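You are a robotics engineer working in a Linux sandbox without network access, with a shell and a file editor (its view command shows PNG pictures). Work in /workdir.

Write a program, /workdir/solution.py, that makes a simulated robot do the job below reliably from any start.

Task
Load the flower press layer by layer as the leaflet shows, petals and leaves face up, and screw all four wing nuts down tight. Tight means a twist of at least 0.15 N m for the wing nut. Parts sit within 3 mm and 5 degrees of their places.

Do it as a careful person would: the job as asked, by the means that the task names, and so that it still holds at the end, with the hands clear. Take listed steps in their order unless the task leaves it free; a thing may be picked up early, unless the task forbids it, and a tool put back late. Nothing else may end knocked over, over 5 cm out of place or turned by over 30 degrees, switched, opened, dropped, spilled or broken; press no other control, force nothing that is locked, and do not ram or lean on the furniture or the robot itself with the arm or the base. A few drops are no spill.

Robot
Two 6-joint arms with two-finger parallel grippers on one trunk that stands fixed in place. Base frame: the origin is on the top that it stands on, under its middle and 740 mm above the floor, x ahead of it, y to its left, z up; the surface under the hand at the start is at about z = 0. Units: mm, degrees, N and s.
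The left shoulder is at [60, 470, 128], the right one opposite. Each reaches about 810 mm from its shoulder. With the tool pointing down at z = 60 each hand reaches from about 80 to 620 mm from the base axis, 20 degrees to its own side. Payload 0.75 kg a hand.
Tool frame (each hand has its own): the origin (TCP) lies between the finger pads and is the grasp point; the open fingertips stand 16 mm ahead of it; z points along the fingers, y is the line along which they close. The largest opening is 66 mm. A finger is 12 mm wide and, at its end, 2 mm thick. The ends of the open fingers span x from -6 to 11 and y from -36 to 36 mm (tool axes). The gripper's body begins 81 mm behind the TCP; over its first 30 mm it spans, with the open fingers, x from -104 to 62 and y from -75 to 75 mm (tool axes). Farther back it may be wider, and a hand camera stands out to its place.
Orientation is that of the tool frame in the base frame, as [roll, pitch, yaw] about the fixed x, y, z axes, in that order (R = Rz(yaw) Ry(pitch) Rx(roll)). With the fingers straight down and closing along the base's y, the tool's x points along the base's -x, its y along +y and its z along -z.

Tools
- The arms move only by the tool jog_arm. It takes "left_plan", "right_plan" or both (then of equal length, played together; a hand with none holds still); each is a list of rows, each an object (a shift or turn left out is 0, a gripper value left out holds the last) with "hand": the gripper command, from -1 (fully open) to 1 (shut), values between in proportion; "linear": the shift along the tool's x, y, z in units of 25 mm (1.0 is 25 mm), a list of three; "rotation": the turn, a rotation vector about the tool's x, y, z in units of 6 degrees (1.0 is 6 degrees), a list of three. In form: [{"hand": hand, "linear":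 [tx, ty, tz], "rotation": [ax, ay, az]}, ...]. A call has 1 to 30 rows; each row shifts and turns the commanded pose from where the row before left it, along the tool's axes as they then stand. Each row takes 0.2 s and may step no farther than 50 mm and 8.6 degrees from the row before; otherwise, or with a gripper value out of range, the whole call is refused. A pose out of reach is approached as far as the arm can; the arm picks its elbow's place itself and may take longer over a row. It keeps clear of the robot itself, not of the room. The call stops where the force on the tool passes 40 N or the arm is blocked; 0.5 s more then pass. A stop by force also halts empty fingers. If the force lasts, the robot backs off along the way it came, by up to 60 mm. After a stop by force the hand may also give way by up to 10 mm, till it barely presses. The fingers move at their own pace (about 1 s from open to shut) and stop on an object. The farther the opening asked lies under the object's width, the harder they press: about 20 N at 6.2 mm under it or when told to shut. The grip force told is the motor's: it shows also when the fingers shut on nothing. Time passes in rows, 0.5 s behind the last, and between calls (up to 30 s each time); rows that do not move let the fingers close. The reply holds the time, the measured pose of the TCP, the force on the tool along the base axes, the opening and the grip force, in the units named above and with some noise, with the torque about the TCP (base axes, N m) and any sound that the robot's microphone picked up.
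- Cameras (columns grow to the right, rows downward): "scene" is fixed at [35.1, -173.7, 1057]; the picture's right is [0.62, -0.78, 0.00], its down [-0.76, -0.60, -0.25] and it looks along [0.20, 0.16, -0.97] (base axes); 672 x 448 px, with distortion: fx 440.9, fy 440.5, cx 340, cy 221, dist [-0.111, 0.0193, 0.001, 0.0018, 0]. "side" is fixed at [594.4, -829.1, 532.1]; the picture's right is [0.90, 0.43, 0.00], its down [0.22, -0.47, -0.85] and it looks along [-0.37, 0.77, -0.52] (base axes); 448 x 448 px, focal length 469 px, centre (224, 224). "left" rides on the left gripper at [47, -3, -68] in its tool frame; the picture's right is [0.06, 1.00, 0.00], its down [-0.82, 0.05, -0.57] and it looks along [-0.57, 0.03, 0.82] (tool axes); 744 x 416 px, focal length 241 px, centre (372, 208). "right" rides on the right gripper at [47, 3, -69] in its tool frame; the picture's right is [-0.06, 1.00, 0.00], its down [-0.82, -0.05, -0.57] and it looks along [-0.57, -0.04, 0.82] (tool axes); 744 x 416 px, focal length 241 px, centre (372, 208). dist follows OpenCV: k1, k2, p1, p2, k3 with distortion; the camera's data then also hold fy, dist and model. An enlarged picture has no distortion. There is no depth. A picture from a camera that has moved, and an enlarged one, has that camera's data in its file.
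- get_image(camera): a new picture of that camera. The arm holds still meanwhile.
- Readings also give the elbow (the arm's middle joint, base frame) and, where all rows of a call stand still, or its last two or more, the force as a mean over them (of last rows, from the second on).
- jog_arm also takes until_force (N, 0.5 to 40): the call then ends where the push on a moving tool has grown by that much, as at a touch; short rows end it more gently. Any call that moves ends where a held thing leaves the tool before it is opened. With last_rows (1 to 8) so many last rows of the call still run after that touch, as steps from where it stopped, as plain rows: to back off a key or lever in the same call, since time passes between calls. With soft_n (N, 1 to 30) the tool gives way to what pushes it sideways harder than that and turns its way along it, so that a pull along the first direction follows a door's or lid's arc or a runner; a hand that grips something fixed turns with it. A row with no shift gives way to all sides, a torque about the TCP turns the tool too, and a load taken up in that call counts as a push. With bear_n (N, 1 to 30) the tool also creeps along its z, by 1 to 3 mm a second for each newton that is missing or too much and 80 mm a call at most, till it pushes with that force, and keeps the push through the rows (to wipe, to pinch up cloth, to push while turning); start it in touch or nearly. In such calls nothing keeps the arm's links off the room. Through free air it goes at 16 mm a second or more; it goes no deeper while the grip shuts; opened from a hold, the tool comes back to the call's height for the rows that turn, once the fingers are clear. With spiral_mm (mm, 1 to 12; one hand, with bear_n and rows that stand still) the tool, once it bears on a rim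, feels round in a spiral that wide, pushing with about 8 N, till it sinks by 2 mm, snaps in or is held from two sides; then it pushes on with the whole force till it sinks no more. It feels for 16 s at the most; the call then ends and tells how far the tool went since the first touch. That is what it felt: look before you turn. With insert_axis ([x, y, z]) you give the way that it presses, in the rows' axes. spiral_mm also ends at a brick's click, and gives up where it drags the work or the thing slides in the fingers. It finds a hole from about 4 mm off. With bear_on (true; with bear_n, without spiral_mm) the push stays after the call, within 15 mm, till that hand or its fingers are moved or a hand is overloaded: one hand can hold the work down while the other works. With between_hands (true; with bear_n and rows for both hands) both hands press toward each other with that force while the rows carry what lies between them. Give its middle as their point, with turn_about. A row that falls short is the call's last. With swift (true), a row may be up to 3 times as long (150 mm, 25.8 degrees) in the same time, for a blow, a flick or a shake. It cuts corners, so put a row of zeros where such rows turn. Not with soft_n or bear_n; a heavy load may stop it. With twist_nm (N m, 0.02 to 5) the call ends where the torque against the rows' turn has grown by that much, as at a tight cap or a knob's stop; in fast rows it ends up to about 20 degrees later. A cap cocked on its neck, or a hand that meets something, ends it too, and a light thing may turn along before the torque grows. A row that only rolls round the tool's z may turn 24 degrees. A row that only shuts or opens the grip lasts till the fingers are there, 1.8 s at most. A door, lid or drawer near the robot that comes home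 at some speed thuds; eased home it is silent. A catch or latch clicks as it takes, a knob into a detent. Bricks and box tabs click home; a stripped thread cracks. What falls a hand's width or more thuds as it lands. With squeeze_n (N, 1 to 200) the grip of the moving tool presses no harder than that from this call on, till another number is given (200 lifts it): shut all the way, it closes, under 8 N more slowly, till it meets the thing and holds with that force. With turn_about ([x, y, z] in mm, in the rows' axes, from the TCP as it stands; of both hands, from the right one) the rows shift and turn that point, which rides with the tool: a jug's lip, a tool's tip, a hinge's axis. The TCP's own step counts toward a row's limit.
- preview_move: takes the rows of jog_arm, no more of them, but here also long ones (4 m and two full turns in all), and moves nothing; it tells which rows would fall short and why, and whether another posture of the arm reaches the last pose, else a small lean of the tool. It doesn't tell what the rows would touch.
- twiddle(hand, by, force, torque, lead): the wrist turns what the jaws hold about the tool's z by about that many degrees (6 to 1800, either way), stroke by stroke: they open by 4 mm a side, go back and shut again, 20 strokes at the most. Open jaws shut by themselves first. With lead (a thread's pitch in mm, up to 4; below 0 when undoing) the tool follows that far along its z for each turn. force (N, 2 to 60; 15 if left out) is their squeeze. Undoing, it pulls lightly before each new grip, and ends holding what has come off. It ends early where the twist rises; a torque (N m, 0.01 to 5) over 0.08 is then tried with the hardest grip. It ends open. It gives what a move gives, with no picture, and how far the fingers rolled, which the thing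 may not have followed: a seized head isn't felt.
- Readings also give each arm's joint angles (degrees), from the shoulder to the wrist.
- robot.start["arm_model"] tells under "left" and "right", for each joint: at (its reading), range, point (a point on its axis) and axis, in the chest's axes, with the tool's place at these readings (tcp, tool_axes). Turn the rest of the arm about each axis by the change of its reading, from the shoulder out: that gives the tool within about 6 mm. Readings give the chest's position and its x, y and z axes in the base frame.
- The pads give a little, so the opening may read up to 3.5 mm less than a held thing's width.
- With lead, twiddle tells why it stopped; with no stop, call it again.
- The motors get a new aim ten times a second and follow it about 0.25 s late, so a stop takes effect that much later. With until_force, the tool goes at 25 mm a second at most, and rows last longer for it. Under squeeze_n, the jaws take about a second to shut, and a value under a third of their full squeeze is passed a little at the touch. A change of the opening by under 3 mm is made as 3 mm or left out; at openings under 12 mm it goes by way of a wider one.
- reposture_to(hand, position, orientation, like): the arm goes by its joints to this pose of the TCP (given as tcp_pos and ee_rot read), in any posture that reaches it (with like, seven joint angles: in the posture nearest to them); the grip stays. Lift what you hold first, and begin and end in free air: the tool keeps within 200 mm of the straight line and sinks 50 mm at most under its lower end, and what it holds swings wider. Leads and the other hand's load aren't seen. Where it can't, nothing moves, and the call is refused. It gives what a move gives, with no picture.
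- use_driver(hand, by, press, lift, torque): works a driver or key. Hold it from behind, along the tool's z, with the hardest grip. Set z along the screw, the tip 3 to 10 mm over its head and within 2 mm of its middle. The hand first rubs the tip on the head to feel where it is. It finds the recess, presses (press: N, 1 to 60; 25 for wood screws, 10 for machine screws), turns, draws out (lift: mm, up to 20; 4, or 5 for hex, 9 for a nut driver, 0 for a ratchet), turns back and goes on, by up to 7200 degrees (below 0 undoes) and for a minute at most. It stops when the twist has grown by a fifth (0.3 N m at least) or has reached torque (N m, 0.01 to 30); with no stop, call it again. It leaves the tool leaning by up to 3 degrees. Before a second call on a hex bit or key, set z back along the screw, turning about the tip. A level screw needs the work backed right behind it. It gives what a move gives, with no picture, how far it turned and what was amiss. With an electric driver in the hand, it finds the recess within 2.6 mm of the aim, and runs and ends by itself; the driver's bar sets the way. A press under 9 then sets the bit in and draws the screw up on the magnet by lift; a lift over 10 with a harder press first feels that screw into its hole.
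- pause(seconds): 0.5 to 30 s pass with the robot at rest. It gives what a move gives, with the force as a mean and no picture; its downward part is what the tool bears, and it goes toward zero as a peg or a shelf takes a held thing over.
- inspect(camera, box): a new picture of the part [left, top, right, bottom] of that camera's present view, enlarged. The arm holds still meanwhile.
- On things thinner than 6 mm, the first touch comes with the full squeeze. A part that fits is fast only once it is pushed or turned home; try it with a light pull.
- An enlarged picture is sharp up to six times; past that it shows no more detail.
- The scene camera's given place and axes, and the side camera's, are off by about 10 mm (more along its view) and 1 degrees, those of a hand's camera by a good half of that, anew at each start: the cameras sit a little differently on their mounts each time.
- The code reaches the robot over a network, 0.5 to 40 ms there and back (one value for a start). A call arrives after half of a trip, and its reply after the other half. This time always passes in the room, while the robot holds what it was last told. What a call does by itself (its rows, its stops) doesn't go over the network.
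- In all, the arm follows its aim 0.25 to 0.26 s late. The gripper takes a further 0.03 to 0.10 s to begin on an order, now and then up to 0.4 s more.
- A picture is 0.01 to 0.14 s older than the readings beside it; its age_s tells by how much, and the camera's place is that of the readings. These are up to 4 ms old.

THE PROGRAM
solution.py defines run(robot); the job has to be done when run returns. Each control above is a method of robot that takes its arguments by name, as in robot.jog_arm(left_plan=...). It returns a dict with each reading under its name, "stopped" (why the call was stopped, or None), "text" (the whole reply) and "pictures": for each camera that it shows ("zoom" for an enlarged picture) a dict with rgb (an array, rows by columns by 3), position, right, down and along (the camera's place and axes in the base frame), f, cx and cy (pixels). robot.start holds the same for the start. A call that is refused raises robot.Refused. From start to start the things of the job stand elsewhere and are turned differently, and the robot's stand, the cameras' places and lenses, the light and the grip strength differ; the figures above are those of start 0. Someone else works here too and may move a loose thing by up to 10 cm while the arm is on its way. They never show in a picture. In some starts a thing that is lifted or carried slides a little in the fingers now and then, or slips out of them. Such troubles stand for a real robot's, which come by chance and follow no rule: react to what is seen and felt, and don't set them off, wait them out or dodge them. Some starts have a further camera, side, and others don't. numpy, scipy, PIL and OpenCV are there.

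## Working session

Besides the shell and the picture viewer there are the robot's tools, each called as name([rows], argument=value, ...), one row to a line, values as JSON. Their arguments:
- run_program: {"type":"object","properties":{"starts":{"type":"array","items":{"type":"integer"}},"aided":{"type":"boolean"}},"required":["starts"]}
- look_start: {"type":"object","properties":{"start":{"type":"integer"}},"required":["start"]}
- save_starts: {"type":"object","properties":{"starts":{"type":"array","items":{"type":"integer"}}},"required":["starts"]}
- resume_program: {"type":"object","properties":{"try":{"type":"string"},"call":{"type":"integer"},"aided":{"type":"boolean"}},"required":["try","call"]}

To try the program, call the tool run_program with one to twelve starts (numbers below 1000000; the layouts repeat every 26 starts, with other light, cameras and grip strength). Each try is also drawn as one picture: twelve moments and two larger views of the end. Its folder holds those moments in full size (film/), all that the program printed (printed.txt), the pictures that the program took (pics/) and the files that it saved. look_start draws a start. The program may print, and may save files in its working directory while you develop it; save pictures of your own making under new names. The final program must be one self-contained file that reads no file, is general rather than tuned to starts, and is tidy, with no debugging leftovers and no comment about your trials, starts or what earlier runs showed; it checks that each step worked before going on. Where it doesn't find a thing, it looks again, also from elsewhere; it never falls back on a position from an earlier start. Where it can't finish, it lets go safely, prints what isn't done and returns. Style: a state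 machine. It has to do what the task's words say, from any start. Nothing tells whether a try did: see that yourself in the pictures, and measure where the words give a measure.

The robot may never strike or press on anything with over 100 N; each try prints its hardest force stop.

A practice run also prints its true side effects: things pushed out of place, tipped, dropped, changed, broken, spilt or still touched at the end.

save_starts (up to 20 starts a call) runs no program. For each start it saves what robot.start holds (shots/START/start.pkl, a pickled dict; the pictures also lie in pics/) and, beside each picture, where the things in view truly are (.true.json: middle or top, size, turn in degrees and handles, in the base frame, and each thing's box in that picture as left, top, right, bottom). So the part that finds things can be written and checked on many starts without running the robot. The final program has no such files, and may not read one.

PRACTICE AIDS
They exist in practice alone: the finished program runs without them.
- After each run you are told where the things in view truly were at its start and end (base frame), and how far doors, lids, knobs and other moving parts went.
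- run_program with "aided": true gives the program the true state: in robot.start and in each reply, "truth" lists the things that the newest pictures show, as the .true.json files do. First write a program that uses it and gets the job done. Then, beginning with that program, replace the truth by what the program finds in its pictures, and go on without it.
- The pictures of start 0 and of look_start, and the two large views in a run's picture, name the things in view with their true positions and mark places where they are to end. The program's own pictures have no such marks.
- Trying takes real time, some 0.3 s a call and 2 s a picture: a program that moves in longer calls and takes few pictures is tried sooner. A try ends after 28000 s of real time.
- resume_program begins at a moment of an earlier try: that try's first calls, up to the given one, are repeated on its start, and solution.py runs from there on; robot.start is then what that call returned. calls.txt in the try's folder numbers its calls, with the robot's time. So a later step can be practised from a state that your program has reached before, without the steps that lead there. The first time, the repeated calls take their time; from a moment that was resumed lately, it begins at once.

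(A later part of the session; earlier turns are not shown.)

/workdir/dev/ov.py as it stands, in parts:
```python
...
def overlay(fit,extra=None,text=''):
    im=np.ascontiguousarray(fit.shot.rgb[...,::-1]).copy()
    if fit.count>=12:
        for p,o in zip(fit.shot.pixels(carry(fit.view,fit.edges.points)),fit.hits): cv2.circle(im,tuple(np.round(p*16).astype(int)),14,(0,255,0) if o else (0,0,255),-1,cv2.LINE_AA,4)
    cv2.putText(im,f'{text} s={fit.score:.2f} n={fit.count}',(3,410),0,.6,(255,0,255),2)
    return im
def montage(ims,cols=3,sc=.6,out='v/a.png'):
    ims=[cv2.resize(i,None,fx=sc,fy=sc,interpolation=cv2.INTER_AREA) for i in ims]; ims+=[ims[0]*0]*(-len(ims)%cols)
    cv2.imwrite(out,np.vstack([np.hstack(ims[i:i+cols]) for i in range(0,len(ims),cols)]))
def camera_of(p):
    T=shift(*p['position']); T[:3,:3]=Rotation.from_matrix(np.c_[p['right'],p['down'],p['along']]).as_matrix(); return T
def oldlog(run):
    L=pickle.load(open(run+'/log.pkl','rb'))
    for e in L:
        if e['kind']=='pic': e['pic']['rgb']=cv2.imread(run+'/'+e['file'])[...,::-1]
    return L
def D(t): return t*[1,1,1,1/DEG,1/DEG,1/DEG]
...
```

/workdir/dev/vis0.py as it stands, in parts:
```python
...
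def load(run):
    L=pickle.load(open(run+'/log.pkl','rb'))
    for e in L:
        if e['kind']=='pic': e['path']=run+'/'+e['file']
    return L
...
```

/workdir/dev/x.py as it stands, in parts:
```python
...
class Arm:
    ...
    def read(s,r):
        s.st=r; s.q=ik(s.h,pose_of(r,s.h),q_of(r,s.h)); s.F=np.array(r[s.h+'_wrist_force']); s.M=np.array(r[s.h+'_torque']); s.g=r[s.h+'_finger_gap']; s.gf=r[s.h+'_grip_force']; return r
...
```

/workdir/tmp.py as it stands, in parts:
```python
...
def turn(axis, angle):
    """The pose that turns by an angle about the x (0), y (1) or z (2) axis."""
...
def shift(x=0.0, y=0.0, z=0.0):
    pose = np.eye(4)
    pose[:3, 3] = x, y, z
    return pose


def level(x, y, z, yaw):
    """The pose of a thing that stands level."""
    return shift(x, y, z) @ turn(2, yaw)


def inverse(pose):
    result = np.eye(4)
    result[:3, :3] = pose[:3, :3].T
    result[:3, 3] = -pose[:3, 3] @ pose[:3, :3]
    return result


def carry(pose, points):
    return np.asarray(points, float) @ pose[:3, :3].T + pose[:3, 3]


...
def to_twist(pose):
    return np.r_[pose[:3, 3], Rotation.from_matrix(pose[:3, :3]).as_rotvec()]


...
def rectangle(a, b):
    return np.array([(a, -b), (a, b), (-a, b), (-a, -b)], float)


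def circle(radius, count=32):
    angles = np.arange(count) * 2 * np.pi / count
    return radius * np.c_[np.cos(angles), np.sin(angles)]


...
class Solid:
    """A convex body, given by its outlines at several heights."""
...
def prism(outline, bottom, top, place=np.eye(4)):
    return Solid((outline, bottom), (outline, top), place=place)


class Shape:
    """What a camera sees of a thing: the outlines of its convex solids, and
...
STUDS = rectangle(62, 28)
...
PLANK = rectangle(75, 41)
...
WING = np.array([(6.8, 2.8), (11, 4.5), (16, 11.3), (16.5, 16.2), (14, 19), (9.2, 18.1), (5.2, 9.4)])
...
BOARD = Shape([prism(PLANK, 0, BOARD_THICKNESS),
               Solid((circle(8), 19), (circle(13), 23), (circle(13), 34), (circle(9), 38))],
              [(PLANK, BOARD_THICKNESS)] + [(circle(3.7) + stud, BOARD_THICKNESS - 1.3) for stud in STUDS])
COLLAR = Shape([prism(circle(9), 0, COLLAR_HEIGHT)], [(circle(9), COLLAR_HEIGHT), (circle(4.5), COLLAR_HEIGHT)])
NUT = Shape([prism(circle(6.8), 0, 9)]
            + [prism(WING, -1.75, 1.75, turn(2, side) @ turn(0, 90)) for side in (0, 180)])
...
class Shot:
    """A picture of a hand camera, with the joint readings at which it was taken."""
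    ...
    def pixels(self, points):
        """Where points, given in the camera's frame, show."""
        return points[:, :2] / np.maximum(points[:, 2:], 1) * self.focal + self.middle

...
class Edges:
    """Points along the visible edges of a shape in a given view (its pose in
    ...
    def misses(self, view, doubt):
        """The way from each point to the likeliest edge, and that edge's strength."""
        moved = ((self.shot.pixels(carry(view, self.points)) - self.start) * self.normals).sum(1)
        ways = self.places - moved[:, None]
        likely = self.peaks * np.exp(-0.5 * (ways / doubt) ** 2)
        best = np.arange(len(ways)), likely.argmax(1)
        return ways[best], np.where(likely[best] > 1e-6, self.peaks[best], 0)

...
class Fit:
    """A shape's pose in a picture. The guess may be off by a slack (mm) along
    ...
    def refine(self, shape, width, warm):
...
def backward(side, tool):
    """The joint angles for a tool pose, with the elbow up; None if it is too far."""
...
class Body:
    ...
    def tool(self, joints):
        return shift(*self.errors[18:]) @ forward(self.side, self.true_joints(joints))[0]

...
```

View /workdir/v/a.png

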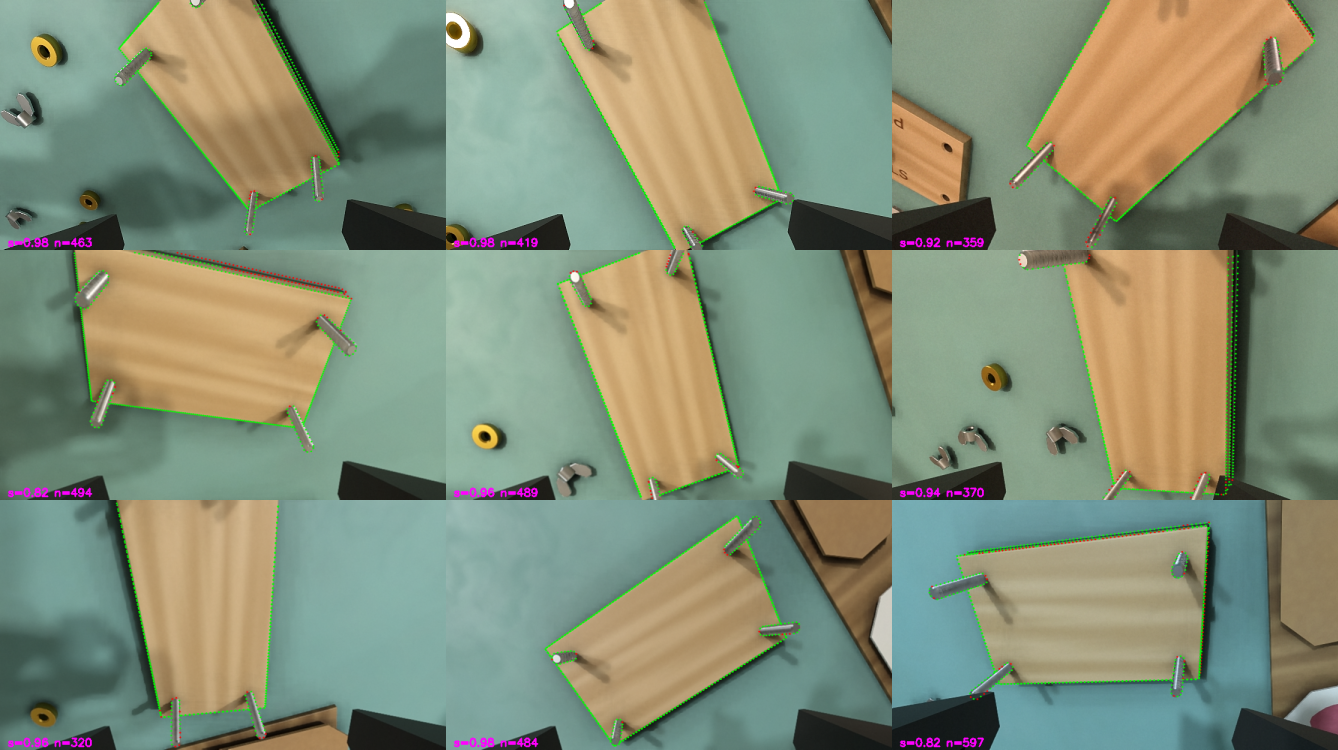

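```bash
cd /workdir; cat >> dev/ov.py <<'E'
def quality(f,shape,move=True):
    v=f.view.copy()
    if move: f.refine(shape,2,False); f.refine(shape,2,False); e=f.edges
    else: e=Edges(f.shot,shape,f.view,6,False)
    if len(e.points)<12: f.view=v; return 0
    w,s=e.misses(f.view,1.5); f.view=v
    return (s*np.exp(-.5*(w/.8)**2)).mean()
def tune(make,P,steps,fits,move=True,rounds=3):
    ev=lambda P:np.mean([quality(f,s,move) for s in [make(**P)] for f in fits])
    best=ev(P)
    for r in range(rounds):
        for k,st in steps.items():
            st=st/2**r
            for sg in(1,-1):
                moved=False
                while True:
                    Q=dict(P); Q[k]=round(Q[k]+sg*st,3); v=ev(Q)
                    if v>best+1e-4: best,P,moved=v,Q,True
                    else: break
                if moved: break
        if move:
            s=make(**P)
            for f in fits: f.refine(s,2,False)
        best=ev(P); print(round(best,4),P,flush=True)
    return P
E
cat > dev/f3.py <<'E'
ALL=pickle.load(open('v/all.pkl','rb'))
fits=[f for a in ALL for b,f in a[3][::4]]
def make(fa,fb,fz,zt,r,tz,rt,top):
    st=[Solid((circle(r,16),zt),(circle(r,16),top-tz),(circle(rt,16),top),place=shift(*s)) for s in STUDS]
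    return Shape([prism(rectangle(fa,fb),0,fz),prism(PLANK,fz,zt)]+st,[(PLANK,zt)])
tune(make,dict(fa=76,fb=42,fz=8.5,zt=22,r=3,tz=1.7,rt=2.05,top=73),dict(fz=1,zt=.5,fb=.5,fa=.5,r=.1,top=.5),fits)
# fingers
F=[]
for run,bodies,B,_,fe in ALL:
    for e in fe:
        if e['pic']['f']>300 and e[e['cam']+'_finger_gap']>20:
            s=Shot(e['pic'],None,e[e['cam']+'_finger_gap']); s.camera=bodies[e['cam']].mount; F.append(s)
def fingers(gap,xa,xb,y0,y1,zt,xc,xd,y2,y3):
    return Shape([Solid((np.array([(x,s*(gap/2+y)) for x in(xa,xb) for y in(y0,y1)]),zt),(np.array([(x,s*(gap/2+y)) for x in(xc,xd) for y in(y2,y3)]),-30)) for s in(1,-1)])
from scipy.optimize import least_squares
P=np.array([-6,6,0,2,16,-14,14,0,18.])
for width in (30,20,12,8,5,3,2):
    E=[]
    for s in F:
        sh=fingers(s.gap,*P); v=inverse(s.camera); e=Edges(s,sh,v,2.5*width,False); e.peaks=np.where(e.peaks>.8,e.peaks,0); w,st=e.misses(v,width)
        E.append((s,e.start+e.normals*w[:,None],st>0))
    def res(P):
        out=[]
        for s,pts,ok in E:
            d=[]
            for so in fingers(s.gap,*P).solids:
                h=cv2.convexHull(s.pixels(carry(inverse(s.camera),so.corners)).astype(np.float32))[:,0].astype(float); u=s.pixels(carry(inverse(s.camera),so.corners)); h=u[cv2.convexHull(u.astype(np.float32),returnPoints=False)[:,0]]
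                t=np.roll(h,-1,0)-h; n=np.c_[t[:,1],-t[:,0]]/np.linalg.norm(t,axis=1)[:,None]; d.append((pts[ok]@n.T-(n*h).sum(1)).max(1))
            out.append(np.min(d,0))
        return np.r_[np.concatenate(out),(P-[-6,6,0,2,16,-14,14,0,18.])*[2,2,2,2,2,.1,.1,2,.1]]
    r=least_squares(res,P,loss='cauchy',f_scale=max(width/2,2),diff_step=1e-3,x_scale=1); P=r.x; print(width,P,np.median(abs(r.fun)))
ims=[]
for s in F:
    f=Fit(s,fingers(s.gap,*P),np.eye(4),3,0,(3,3,.3,.3)); print(s.gap,round(f.score,2),D(to_twist(f.pose))); ims.append(overlay(f))
montage(ims[::2])
E
cat src/[abcd]_*.py dev/ov.py dev/f3.py > tmp.py; time python tmp.py
```

```text
0.726 {'fa': 74.5, 'fb': 41.0, 'fz': 8.5, 'zt': 22, 'r': 3, 'tz': 1.7, 'rt': 2.05, 'top': 73.5}
0.7308 {'fa': 74.5, 'fb': 41.0, 'fz': 7.5, 'zt': 22.25, 'r': 3, 'tz': 1.7, 'rt': 2.05, 'top': 73.5}
0.7374 {'fa': 74.5, 'fb': 41.0, 'fz': 8.75, 'zt': 22.25, 'r': 3, 'tz': 1.7, 'rt': 2.05, 'top': 73.625}
30 [ -1.4    8.53   0.07   1.86  16.78 -17.14  16.1    3.99  27.44] 2.3170869726615066
20 [ -1.27   8.64   0.01   2.06  16.44 -16.84  15.51   4.22  28.32] 2.0672538072120332
12 [ -1.22   8.68   0.02   1.93  16.38 -16.92  15.55   4.16  28.25] 2.0434373996650628
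8 [ -1.14   8.7    0.     1.95  16.27 -17.2   15.56   4.23  28.2 ] 2.034689552271317
5 [ -1.02   8.76  -0.02   1.81  16.15 -17.73  15.11   4.33  29.52] 2.0354742781135347
3 [ -1.     8.81  -0.02   1.66  16.1  -17.94  14.88   4.39  30.29] 1.941353417036046
2 [ -0.83   8.89  -0.09   1.56  15.88 -18.2   15.17   4.43  29.53] 1.7360224534573945
66.0 1.0 [-0.08 -0.25 -0.07  0.11 -0.07 -0.13]
45.0 1.0 [ 0.03 -0.33  0.17  0.02 -0.31 -0.38]
25.0 1.0 [-0.06 -0.33  0.14 -0.02 -0.12 -0.39]
66.0 1.0 [-0.16 -0.28  0.29 -0.11 -0.05  0.12]
45.0 1.0 [-0.   -0.22  0.41 -0.04 -0.31  0.36]
25.0 1.0 [-0.03 -0.22  0.33 -0.02 -0.32  0.41]
65.9 1.0 [-0.04  0.59  0.28 -0.02  0.01 -0.08]
45.1 1.0 [-0.15  0.58  0.61 -0.04 -0.11 -0.11]
25.1 1.0 [-0.3   0.57  0.66 -0.1   0.14 -0.04]
65.9 1.0 [-0.02  0.07 -0.12 -0.07 -0.02  0.37]
45.1 1.0 [-0.18  0.09  0.24 -0.07 -0.12  0.36]
25.1 1.0 [-0.44  0.12  0.47 -0.07  0.23  0.23]
65.9 1.0 [ 0.46 -0.   -0.18  0.15 -0.02 -0.27]
45.0 1.0 [ 0.54 -0.05  0.04  0.13 -0.21 -0.47]
25.1 1.0 [ 0.3  -0.05  0.37  0.13 -0.02 -0.46]
65.9 1.0 [-0.08 -0.13 -0.2  -0.01 -0.03  0.12]
45.0 0.99 [-0.01 -0.09  0.05  0.01 -0.28  0.2 ]
25.1 1.0 [-0.21 -0.06  0.56  0.1  -0.3   0.16]
real	0m19.617s
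user	0m22.469s
sys	0m0.556s
```

View /workdir/v/a.png

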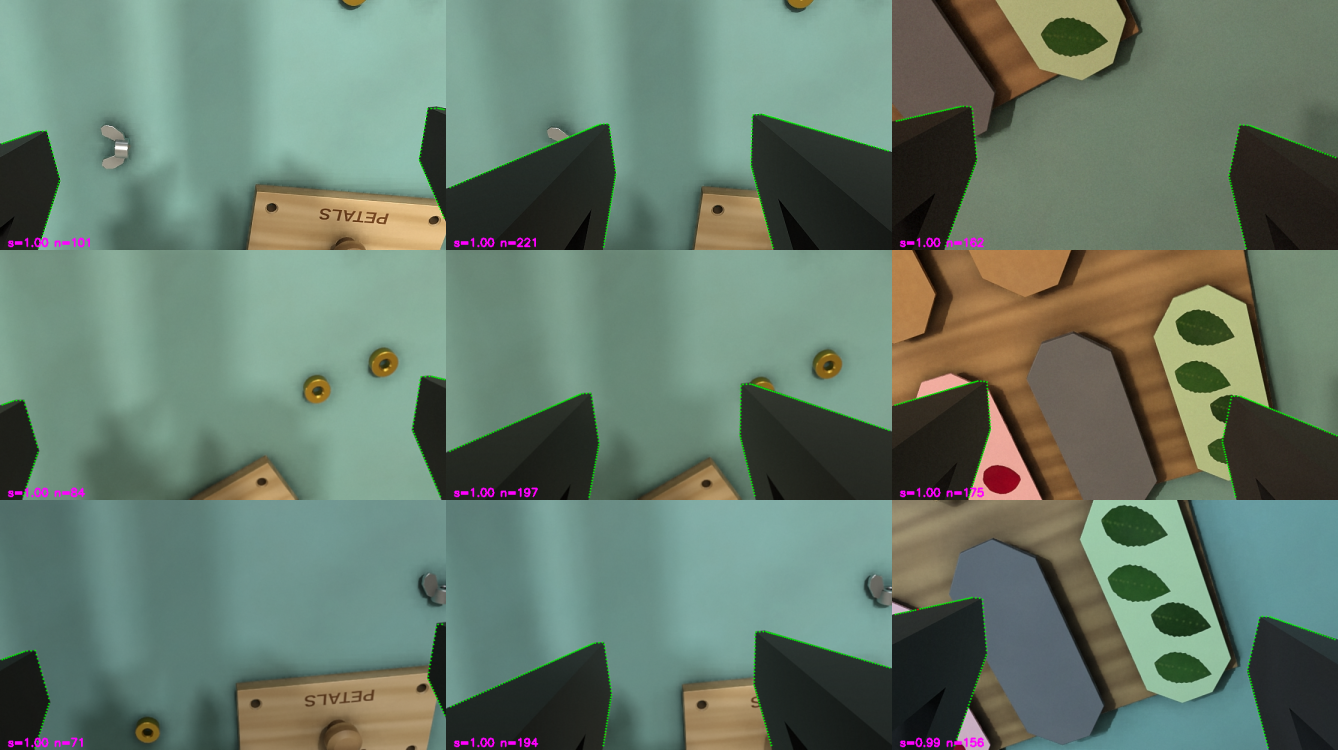

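```bash
cd /workdir; cat > dev/f4.py <<'E'
ALL=pickle.load(open('v/all.pkl','rb')); b=ALL[0][1]['right']; L=oldlog('runs/009_start0'); S={}
for e in L:
    if e['kind']=='pic':
        q=backward('right',camera_of(e['pic'])@inverse(b.given_mount)); s=Shot(e['pic'],q,66); s.camera=b.tool(q)@b.mount; S.setdefault(e['tag'],[]).append(s)
ims=[]
N=level(191,-244,6.8,-99)@turn(0,-90)@shift(0,0,-9.5)
fs=[Fit(s,NUT,N,5,5,(3,2,3,3)) for s in S['nut']]
print([ (round(f.score,2),D(to_twist(inverse(N)@f.pose))) for f in fs])
W=WING.ravel()
def make(r,h,t,**w):
    w=np.array(list(w.values())).reshape(-1,2)
    return Shape([prism(circle(r),0,h)]+[prism(w,-t,t,turn(2,side)@turn(0,90)) for side in(0,180)])
P=dict(r=6.8,h=9,t=1.75,**{f'w{i}':float(x) for i,x in enumerate(W)}); P=tune(make,P,{k:.4 for k in P},fs)
for f in fs: f.refine(make(**P),2,False); ims.append(overlay(f)); print(D(to_twist(inverse(N)@f.pose)))
C=level(274,-276,0,0); fs=[Fit(s,COLLAR,C,5,0,(3,2,1,.01)) for s in S['collar']]
def make(r,h,c,rb): return Shape([Solid((circle(r-c),0),(circle(r),c),(circle(r),h-c),(circle(r-c),h))],[(circle(r-c),h),(circle(rb),h)])
P=dict(r=9,h=9,c=.3,rb=4.5); P=tune(make,P,dict(h=.4,c=.2,rb=.4),fs)
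for f in fs: f.refine(make(**P),2,False); ims.append(overlay(f)); print(D(to_twist(inverse(C)@f.pose)))
C=level(465,-259,0,-82); fs=[Fit(s,BOARD,C,6,2,(3,2,1,1)) for s in S['top']+S['knob']+S['hole']]
def make(h,rh,zh,k1,k2,k3,r1,r2,r3): return Shape([prism(PLANK,0,h),Solid((circle(r1),k1),(circle(r2),k2),(circle(r2),k3),(circle(r3),38))],[(PLANK,h)]+[(circle(rh)+s,h-zh) for s in STUDS])
P=dict(h=12,rh=3.7,zh=1.3,k1=19,k2=23,k3=34,r1=8,r2=13,r3=9); P=tune(make,P,{k:.5 for k in P},fs[:3])
for f in fs: f.refine(make(**P),3,False); f.refine(make(**P),2,False); ims.append(overlay(f)); print(D(to_twist(inverse(C)@f.pose)))
montage(ims[:12],3,.6)
E
cat src/[abcd]_*.py dev/ov.py dev/f4.py > tmp.py; time python tmp.py
```

```text
[(np.float64(0.31), array([-0.24,  0.15, -2.71, -0.84,  3.17,  0.04])), (np.float64(0.36), array([ 1.04, -0.19, -2.1 , -0.18,  4.79, -0.08])), (np.float64(0.47), array([ 2.68,  0.29, -2.26, -0.74,  3.52, -0.15])), (np.float64(0.49), array([-0.27, -1.1 ,  6.56,  0.39,  0.87,  1.23]))]
0.2064 {'r': 6.8, 'h': 8.6, 't': 0.95, 'w0': 8.0, 'w1': 3.2, 'w2': 11.0, 'w3': 4.5, 'w4': 16.0, 'w5': 11.3, 'w6': 16.5, 'w7': 16.2, 'w8': 14.0, 'w9': 19.0, 'w10': 9.2, 'w11': 18.1, 'w12': 5.2, 'w13': 9.4}
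0.2065 {'r': 6.8, 'h': 8.6, 't': 0.95, 'w0': 7.8, 'w1': 3.0, 'w2': 11.0, 'w3': 4.5, 'w4': 16.0, 'w5': 11.3, 'w6': 16.5, 'w7': 16.2, 'w8': 14.0, 'w9': 19.0, 'w10': 9.2, 'w11': 18.1, 'w12': 5.2, 'w13': 9.4}
0.2074 {'r': 6.8, 'h': 8.6, 't': 1.05, 'w0': 8.0, 'w1': 3.0, 'w2': 11.0, 'w3': 4.5, 'w4': 16.0, 'w5': 11.3, 'w6': 16.6, 'w7': 16.3, 'w8': 14.0, 'w9': 19.0, 'w10': 9.2, 'w11': 18.1, 'w12': 5.2, 'w13': 9.4}
[-0.05  1.02 -2.61 -1.42  2.57 -0.63]
[ 1.02 -0.4  -1.91 -1.27  4.85  1.14]
[ 1.46  0.93 -2.17 -0.57  3.91  0.37]
[-0.08 -2.17  8.42 -0.13  0.28  0.37]
0.5273 {'r': 9, 'h': 9, 'c': 0.3, 'rb': 4.5}
0.6121 {'r': 9, 'h': 9.4, 'c': 0.3, 'rb': 4.5}
0.7319 {'r': 9, 'h': 9.1, 'c': 0.35, 'rb': 4.5}
[-4.07 -0.42  1.04  0.17  0.    0.  ]
[-3.53 -1.95  0.13 -0.21 -0.2  -0.  ]
0.7447 {'h': 11.5, 'rh': 3.7, 'zh': 1.3, 'k1': 19, 'k2': 23.5, 'k3': 34, 'r1': 8, 'r2': 13, 'r3': 8.5}
0.752 {'h': 11.25, 'rh': 3.95, 'zh': 1.3, 'k1': 18.5, 'k2': 23.5, 'k3': 33.5, 'r1': 8, 'r2': 13, 'r3': 8.5}
0.7531 {'h': 11.25, 'rh': 4.075, 'zh': 1.3, 'k1': 18.5, 'k2': 23.5, 'k3': 33.625, 'r1': 8, 'r2': 13, 'r3': 8.5}
[ 1.18 -4.68  2.3   0.19 -0.04 -0.91]
[ 2.22 -5.17  1.87  0.27  0.04 -0.99]
[ 1.54 -4.39  2.38  0.17  0.18 -0.91]
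[ 2.72 -3.81  1.29  0.25 -0.08 -1.29]
[ 1.56 -4.43  0.02  0.01 -0.02 -0.87]
real	0m5.039s
user	0m5.293s
sys	0m0.408s
```

View /workdir/v/a.png

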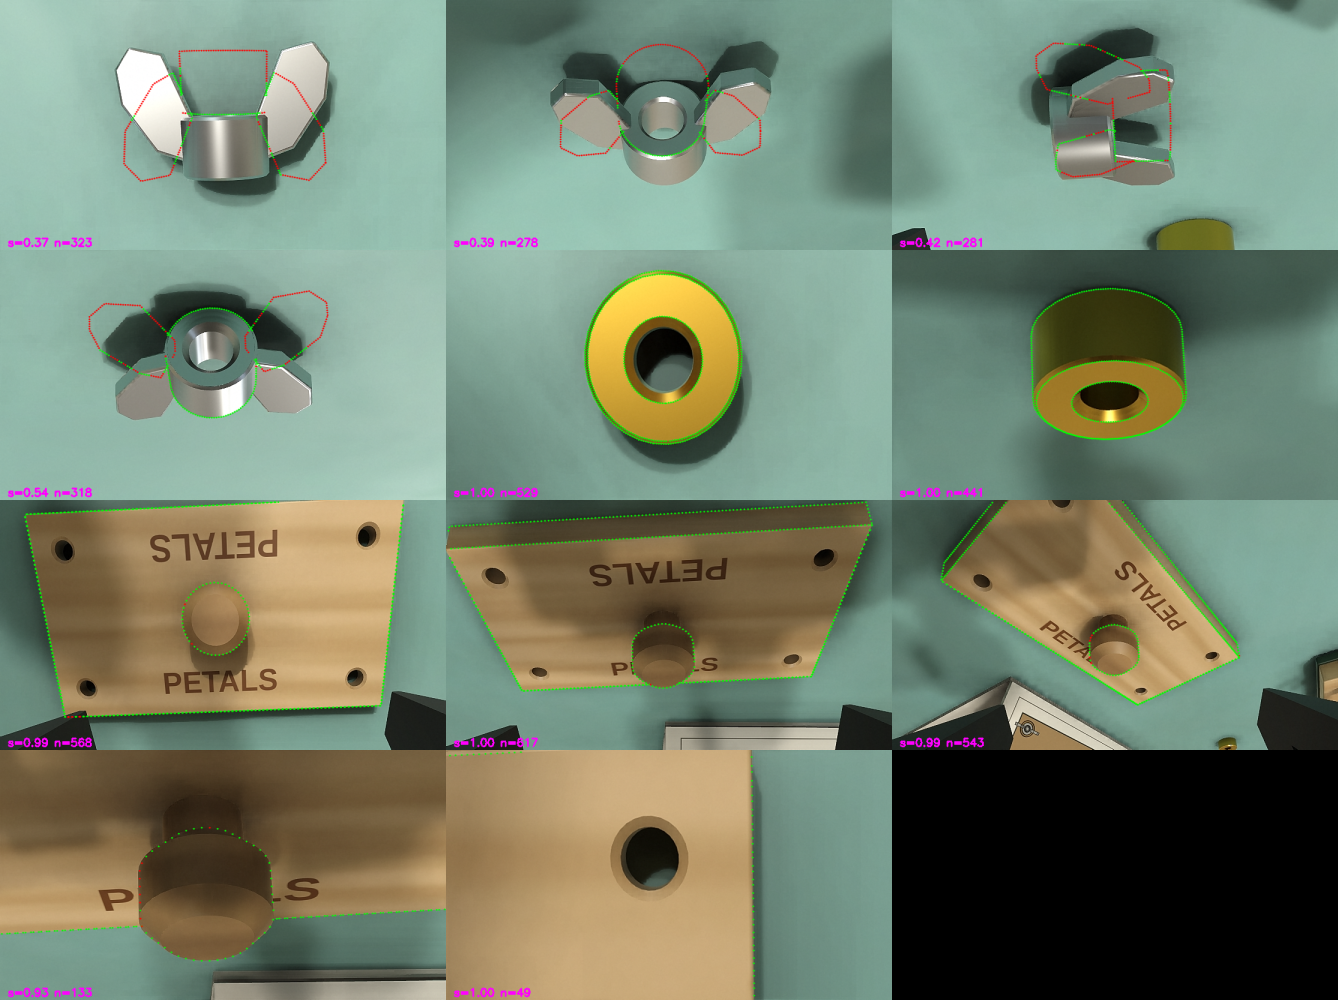

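```bash
cd /workdir; python - <<'E'
s=open('dev/f4.py').read()
s=s.replace("N=level(191,-244,6.8,-99)@turn(0,-90)","N=level(188,-245,7.3,-99)@turn(0,90)")
s=s[:s.index("C=level(274")]+"montage(ims,2,.8)\n"
s=s.replace("def make(r,h,t,**w):","def make(r,h,t,c,**w):").replace("[prism(circle(r),0,h)]","[Solid((circle(r-c),0),(circle(r),c),(circle(r),h-c),(circle(r-c),h))]").replace("t=1.75,","t=1.75,c=.4,").replace("{k:.4 for k in P}","{k:.3 for k in P}")
open('dev/f4b.py','w').write(s)
E
cat src/[abcd]_*.py dev/ov.py dev/f4b.py > tmp.py; time python tmp.py
```

```text
[(np.float64(0.97), array([-1.19, -0.47,  0.46,  1.26, -1.22,  2.68])), (np.float64(0.74), array([ 0.09, -0.3 ,  0.1 , -1.67, -0.09, -0.7 ])), (np.float64(0.86), array([-2.27, -0.8 ,  0.21,  0.41, -0.37,  1.12])), (np.float64(0.91), array([-1.57,  1.04,  0.38,  2.7 , -0.67,  0.54]))]
0.6465 {'r': 7.1, 'h': 9, 't': 1.45, 'c': 0.4, 'w0': 6.2, 'w1': 2.5, 'w2': 11.3, 'w3': 4.5, 'w4': 16.0, 'w5': 11.3, 'w6': 16.2, 'w7': 16.2, 'w8': 14.0, 'w9': 19.0, 'w10': 9.2, 'w11': 18.1, 'w12': 5.2, 'w13': 9.1}
0.6725 {'r': 7.1, 'h': 9.15, 't': 1.45, 'c': 0.4, 'w0': 6.35, 'w1': 2.8, 'w2': 11.15, 'w3': 4.5, 'w4': 16.0, 'w5': 11.3, 'w6': 16.35, 'w7': 16.2, 'w8': 14.0, 'w9': 19.0, 'w10': 9.2, 'w11': 18.1, 'w12': 5.2, 'w13': 8.95}
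0.6857 {'r': 7.1, 'h': 9.15, 't': 1.45, 'c': 0.4, 'w0': 6.35, 'w1': 2.8, 'w2': 11.225, 'w3': 4.5, 'w4': 16.0, 'w5': 11.3, 'w6': 16.35, 'w7': 16.2, 'w8': 14.0, 'w9': 19.075, 'w10': 9.2, 'w11': 18.025, 'w12': 5.125, 'w13': 8.875}
[-1.03 -0.31  0.58  0.34 -1.4  -1.89]
[ 0.37 -0.8  -1.05  0.34 -1.22  0.19]
[-1.8  -0.67  0.23  0.14 -0.97  0.01]
[-1.5  -0.14  1.79  0.49 -1.23 -0.02]
real	0m3.279s
user	0m3.232s
sys	0m0.379s
```

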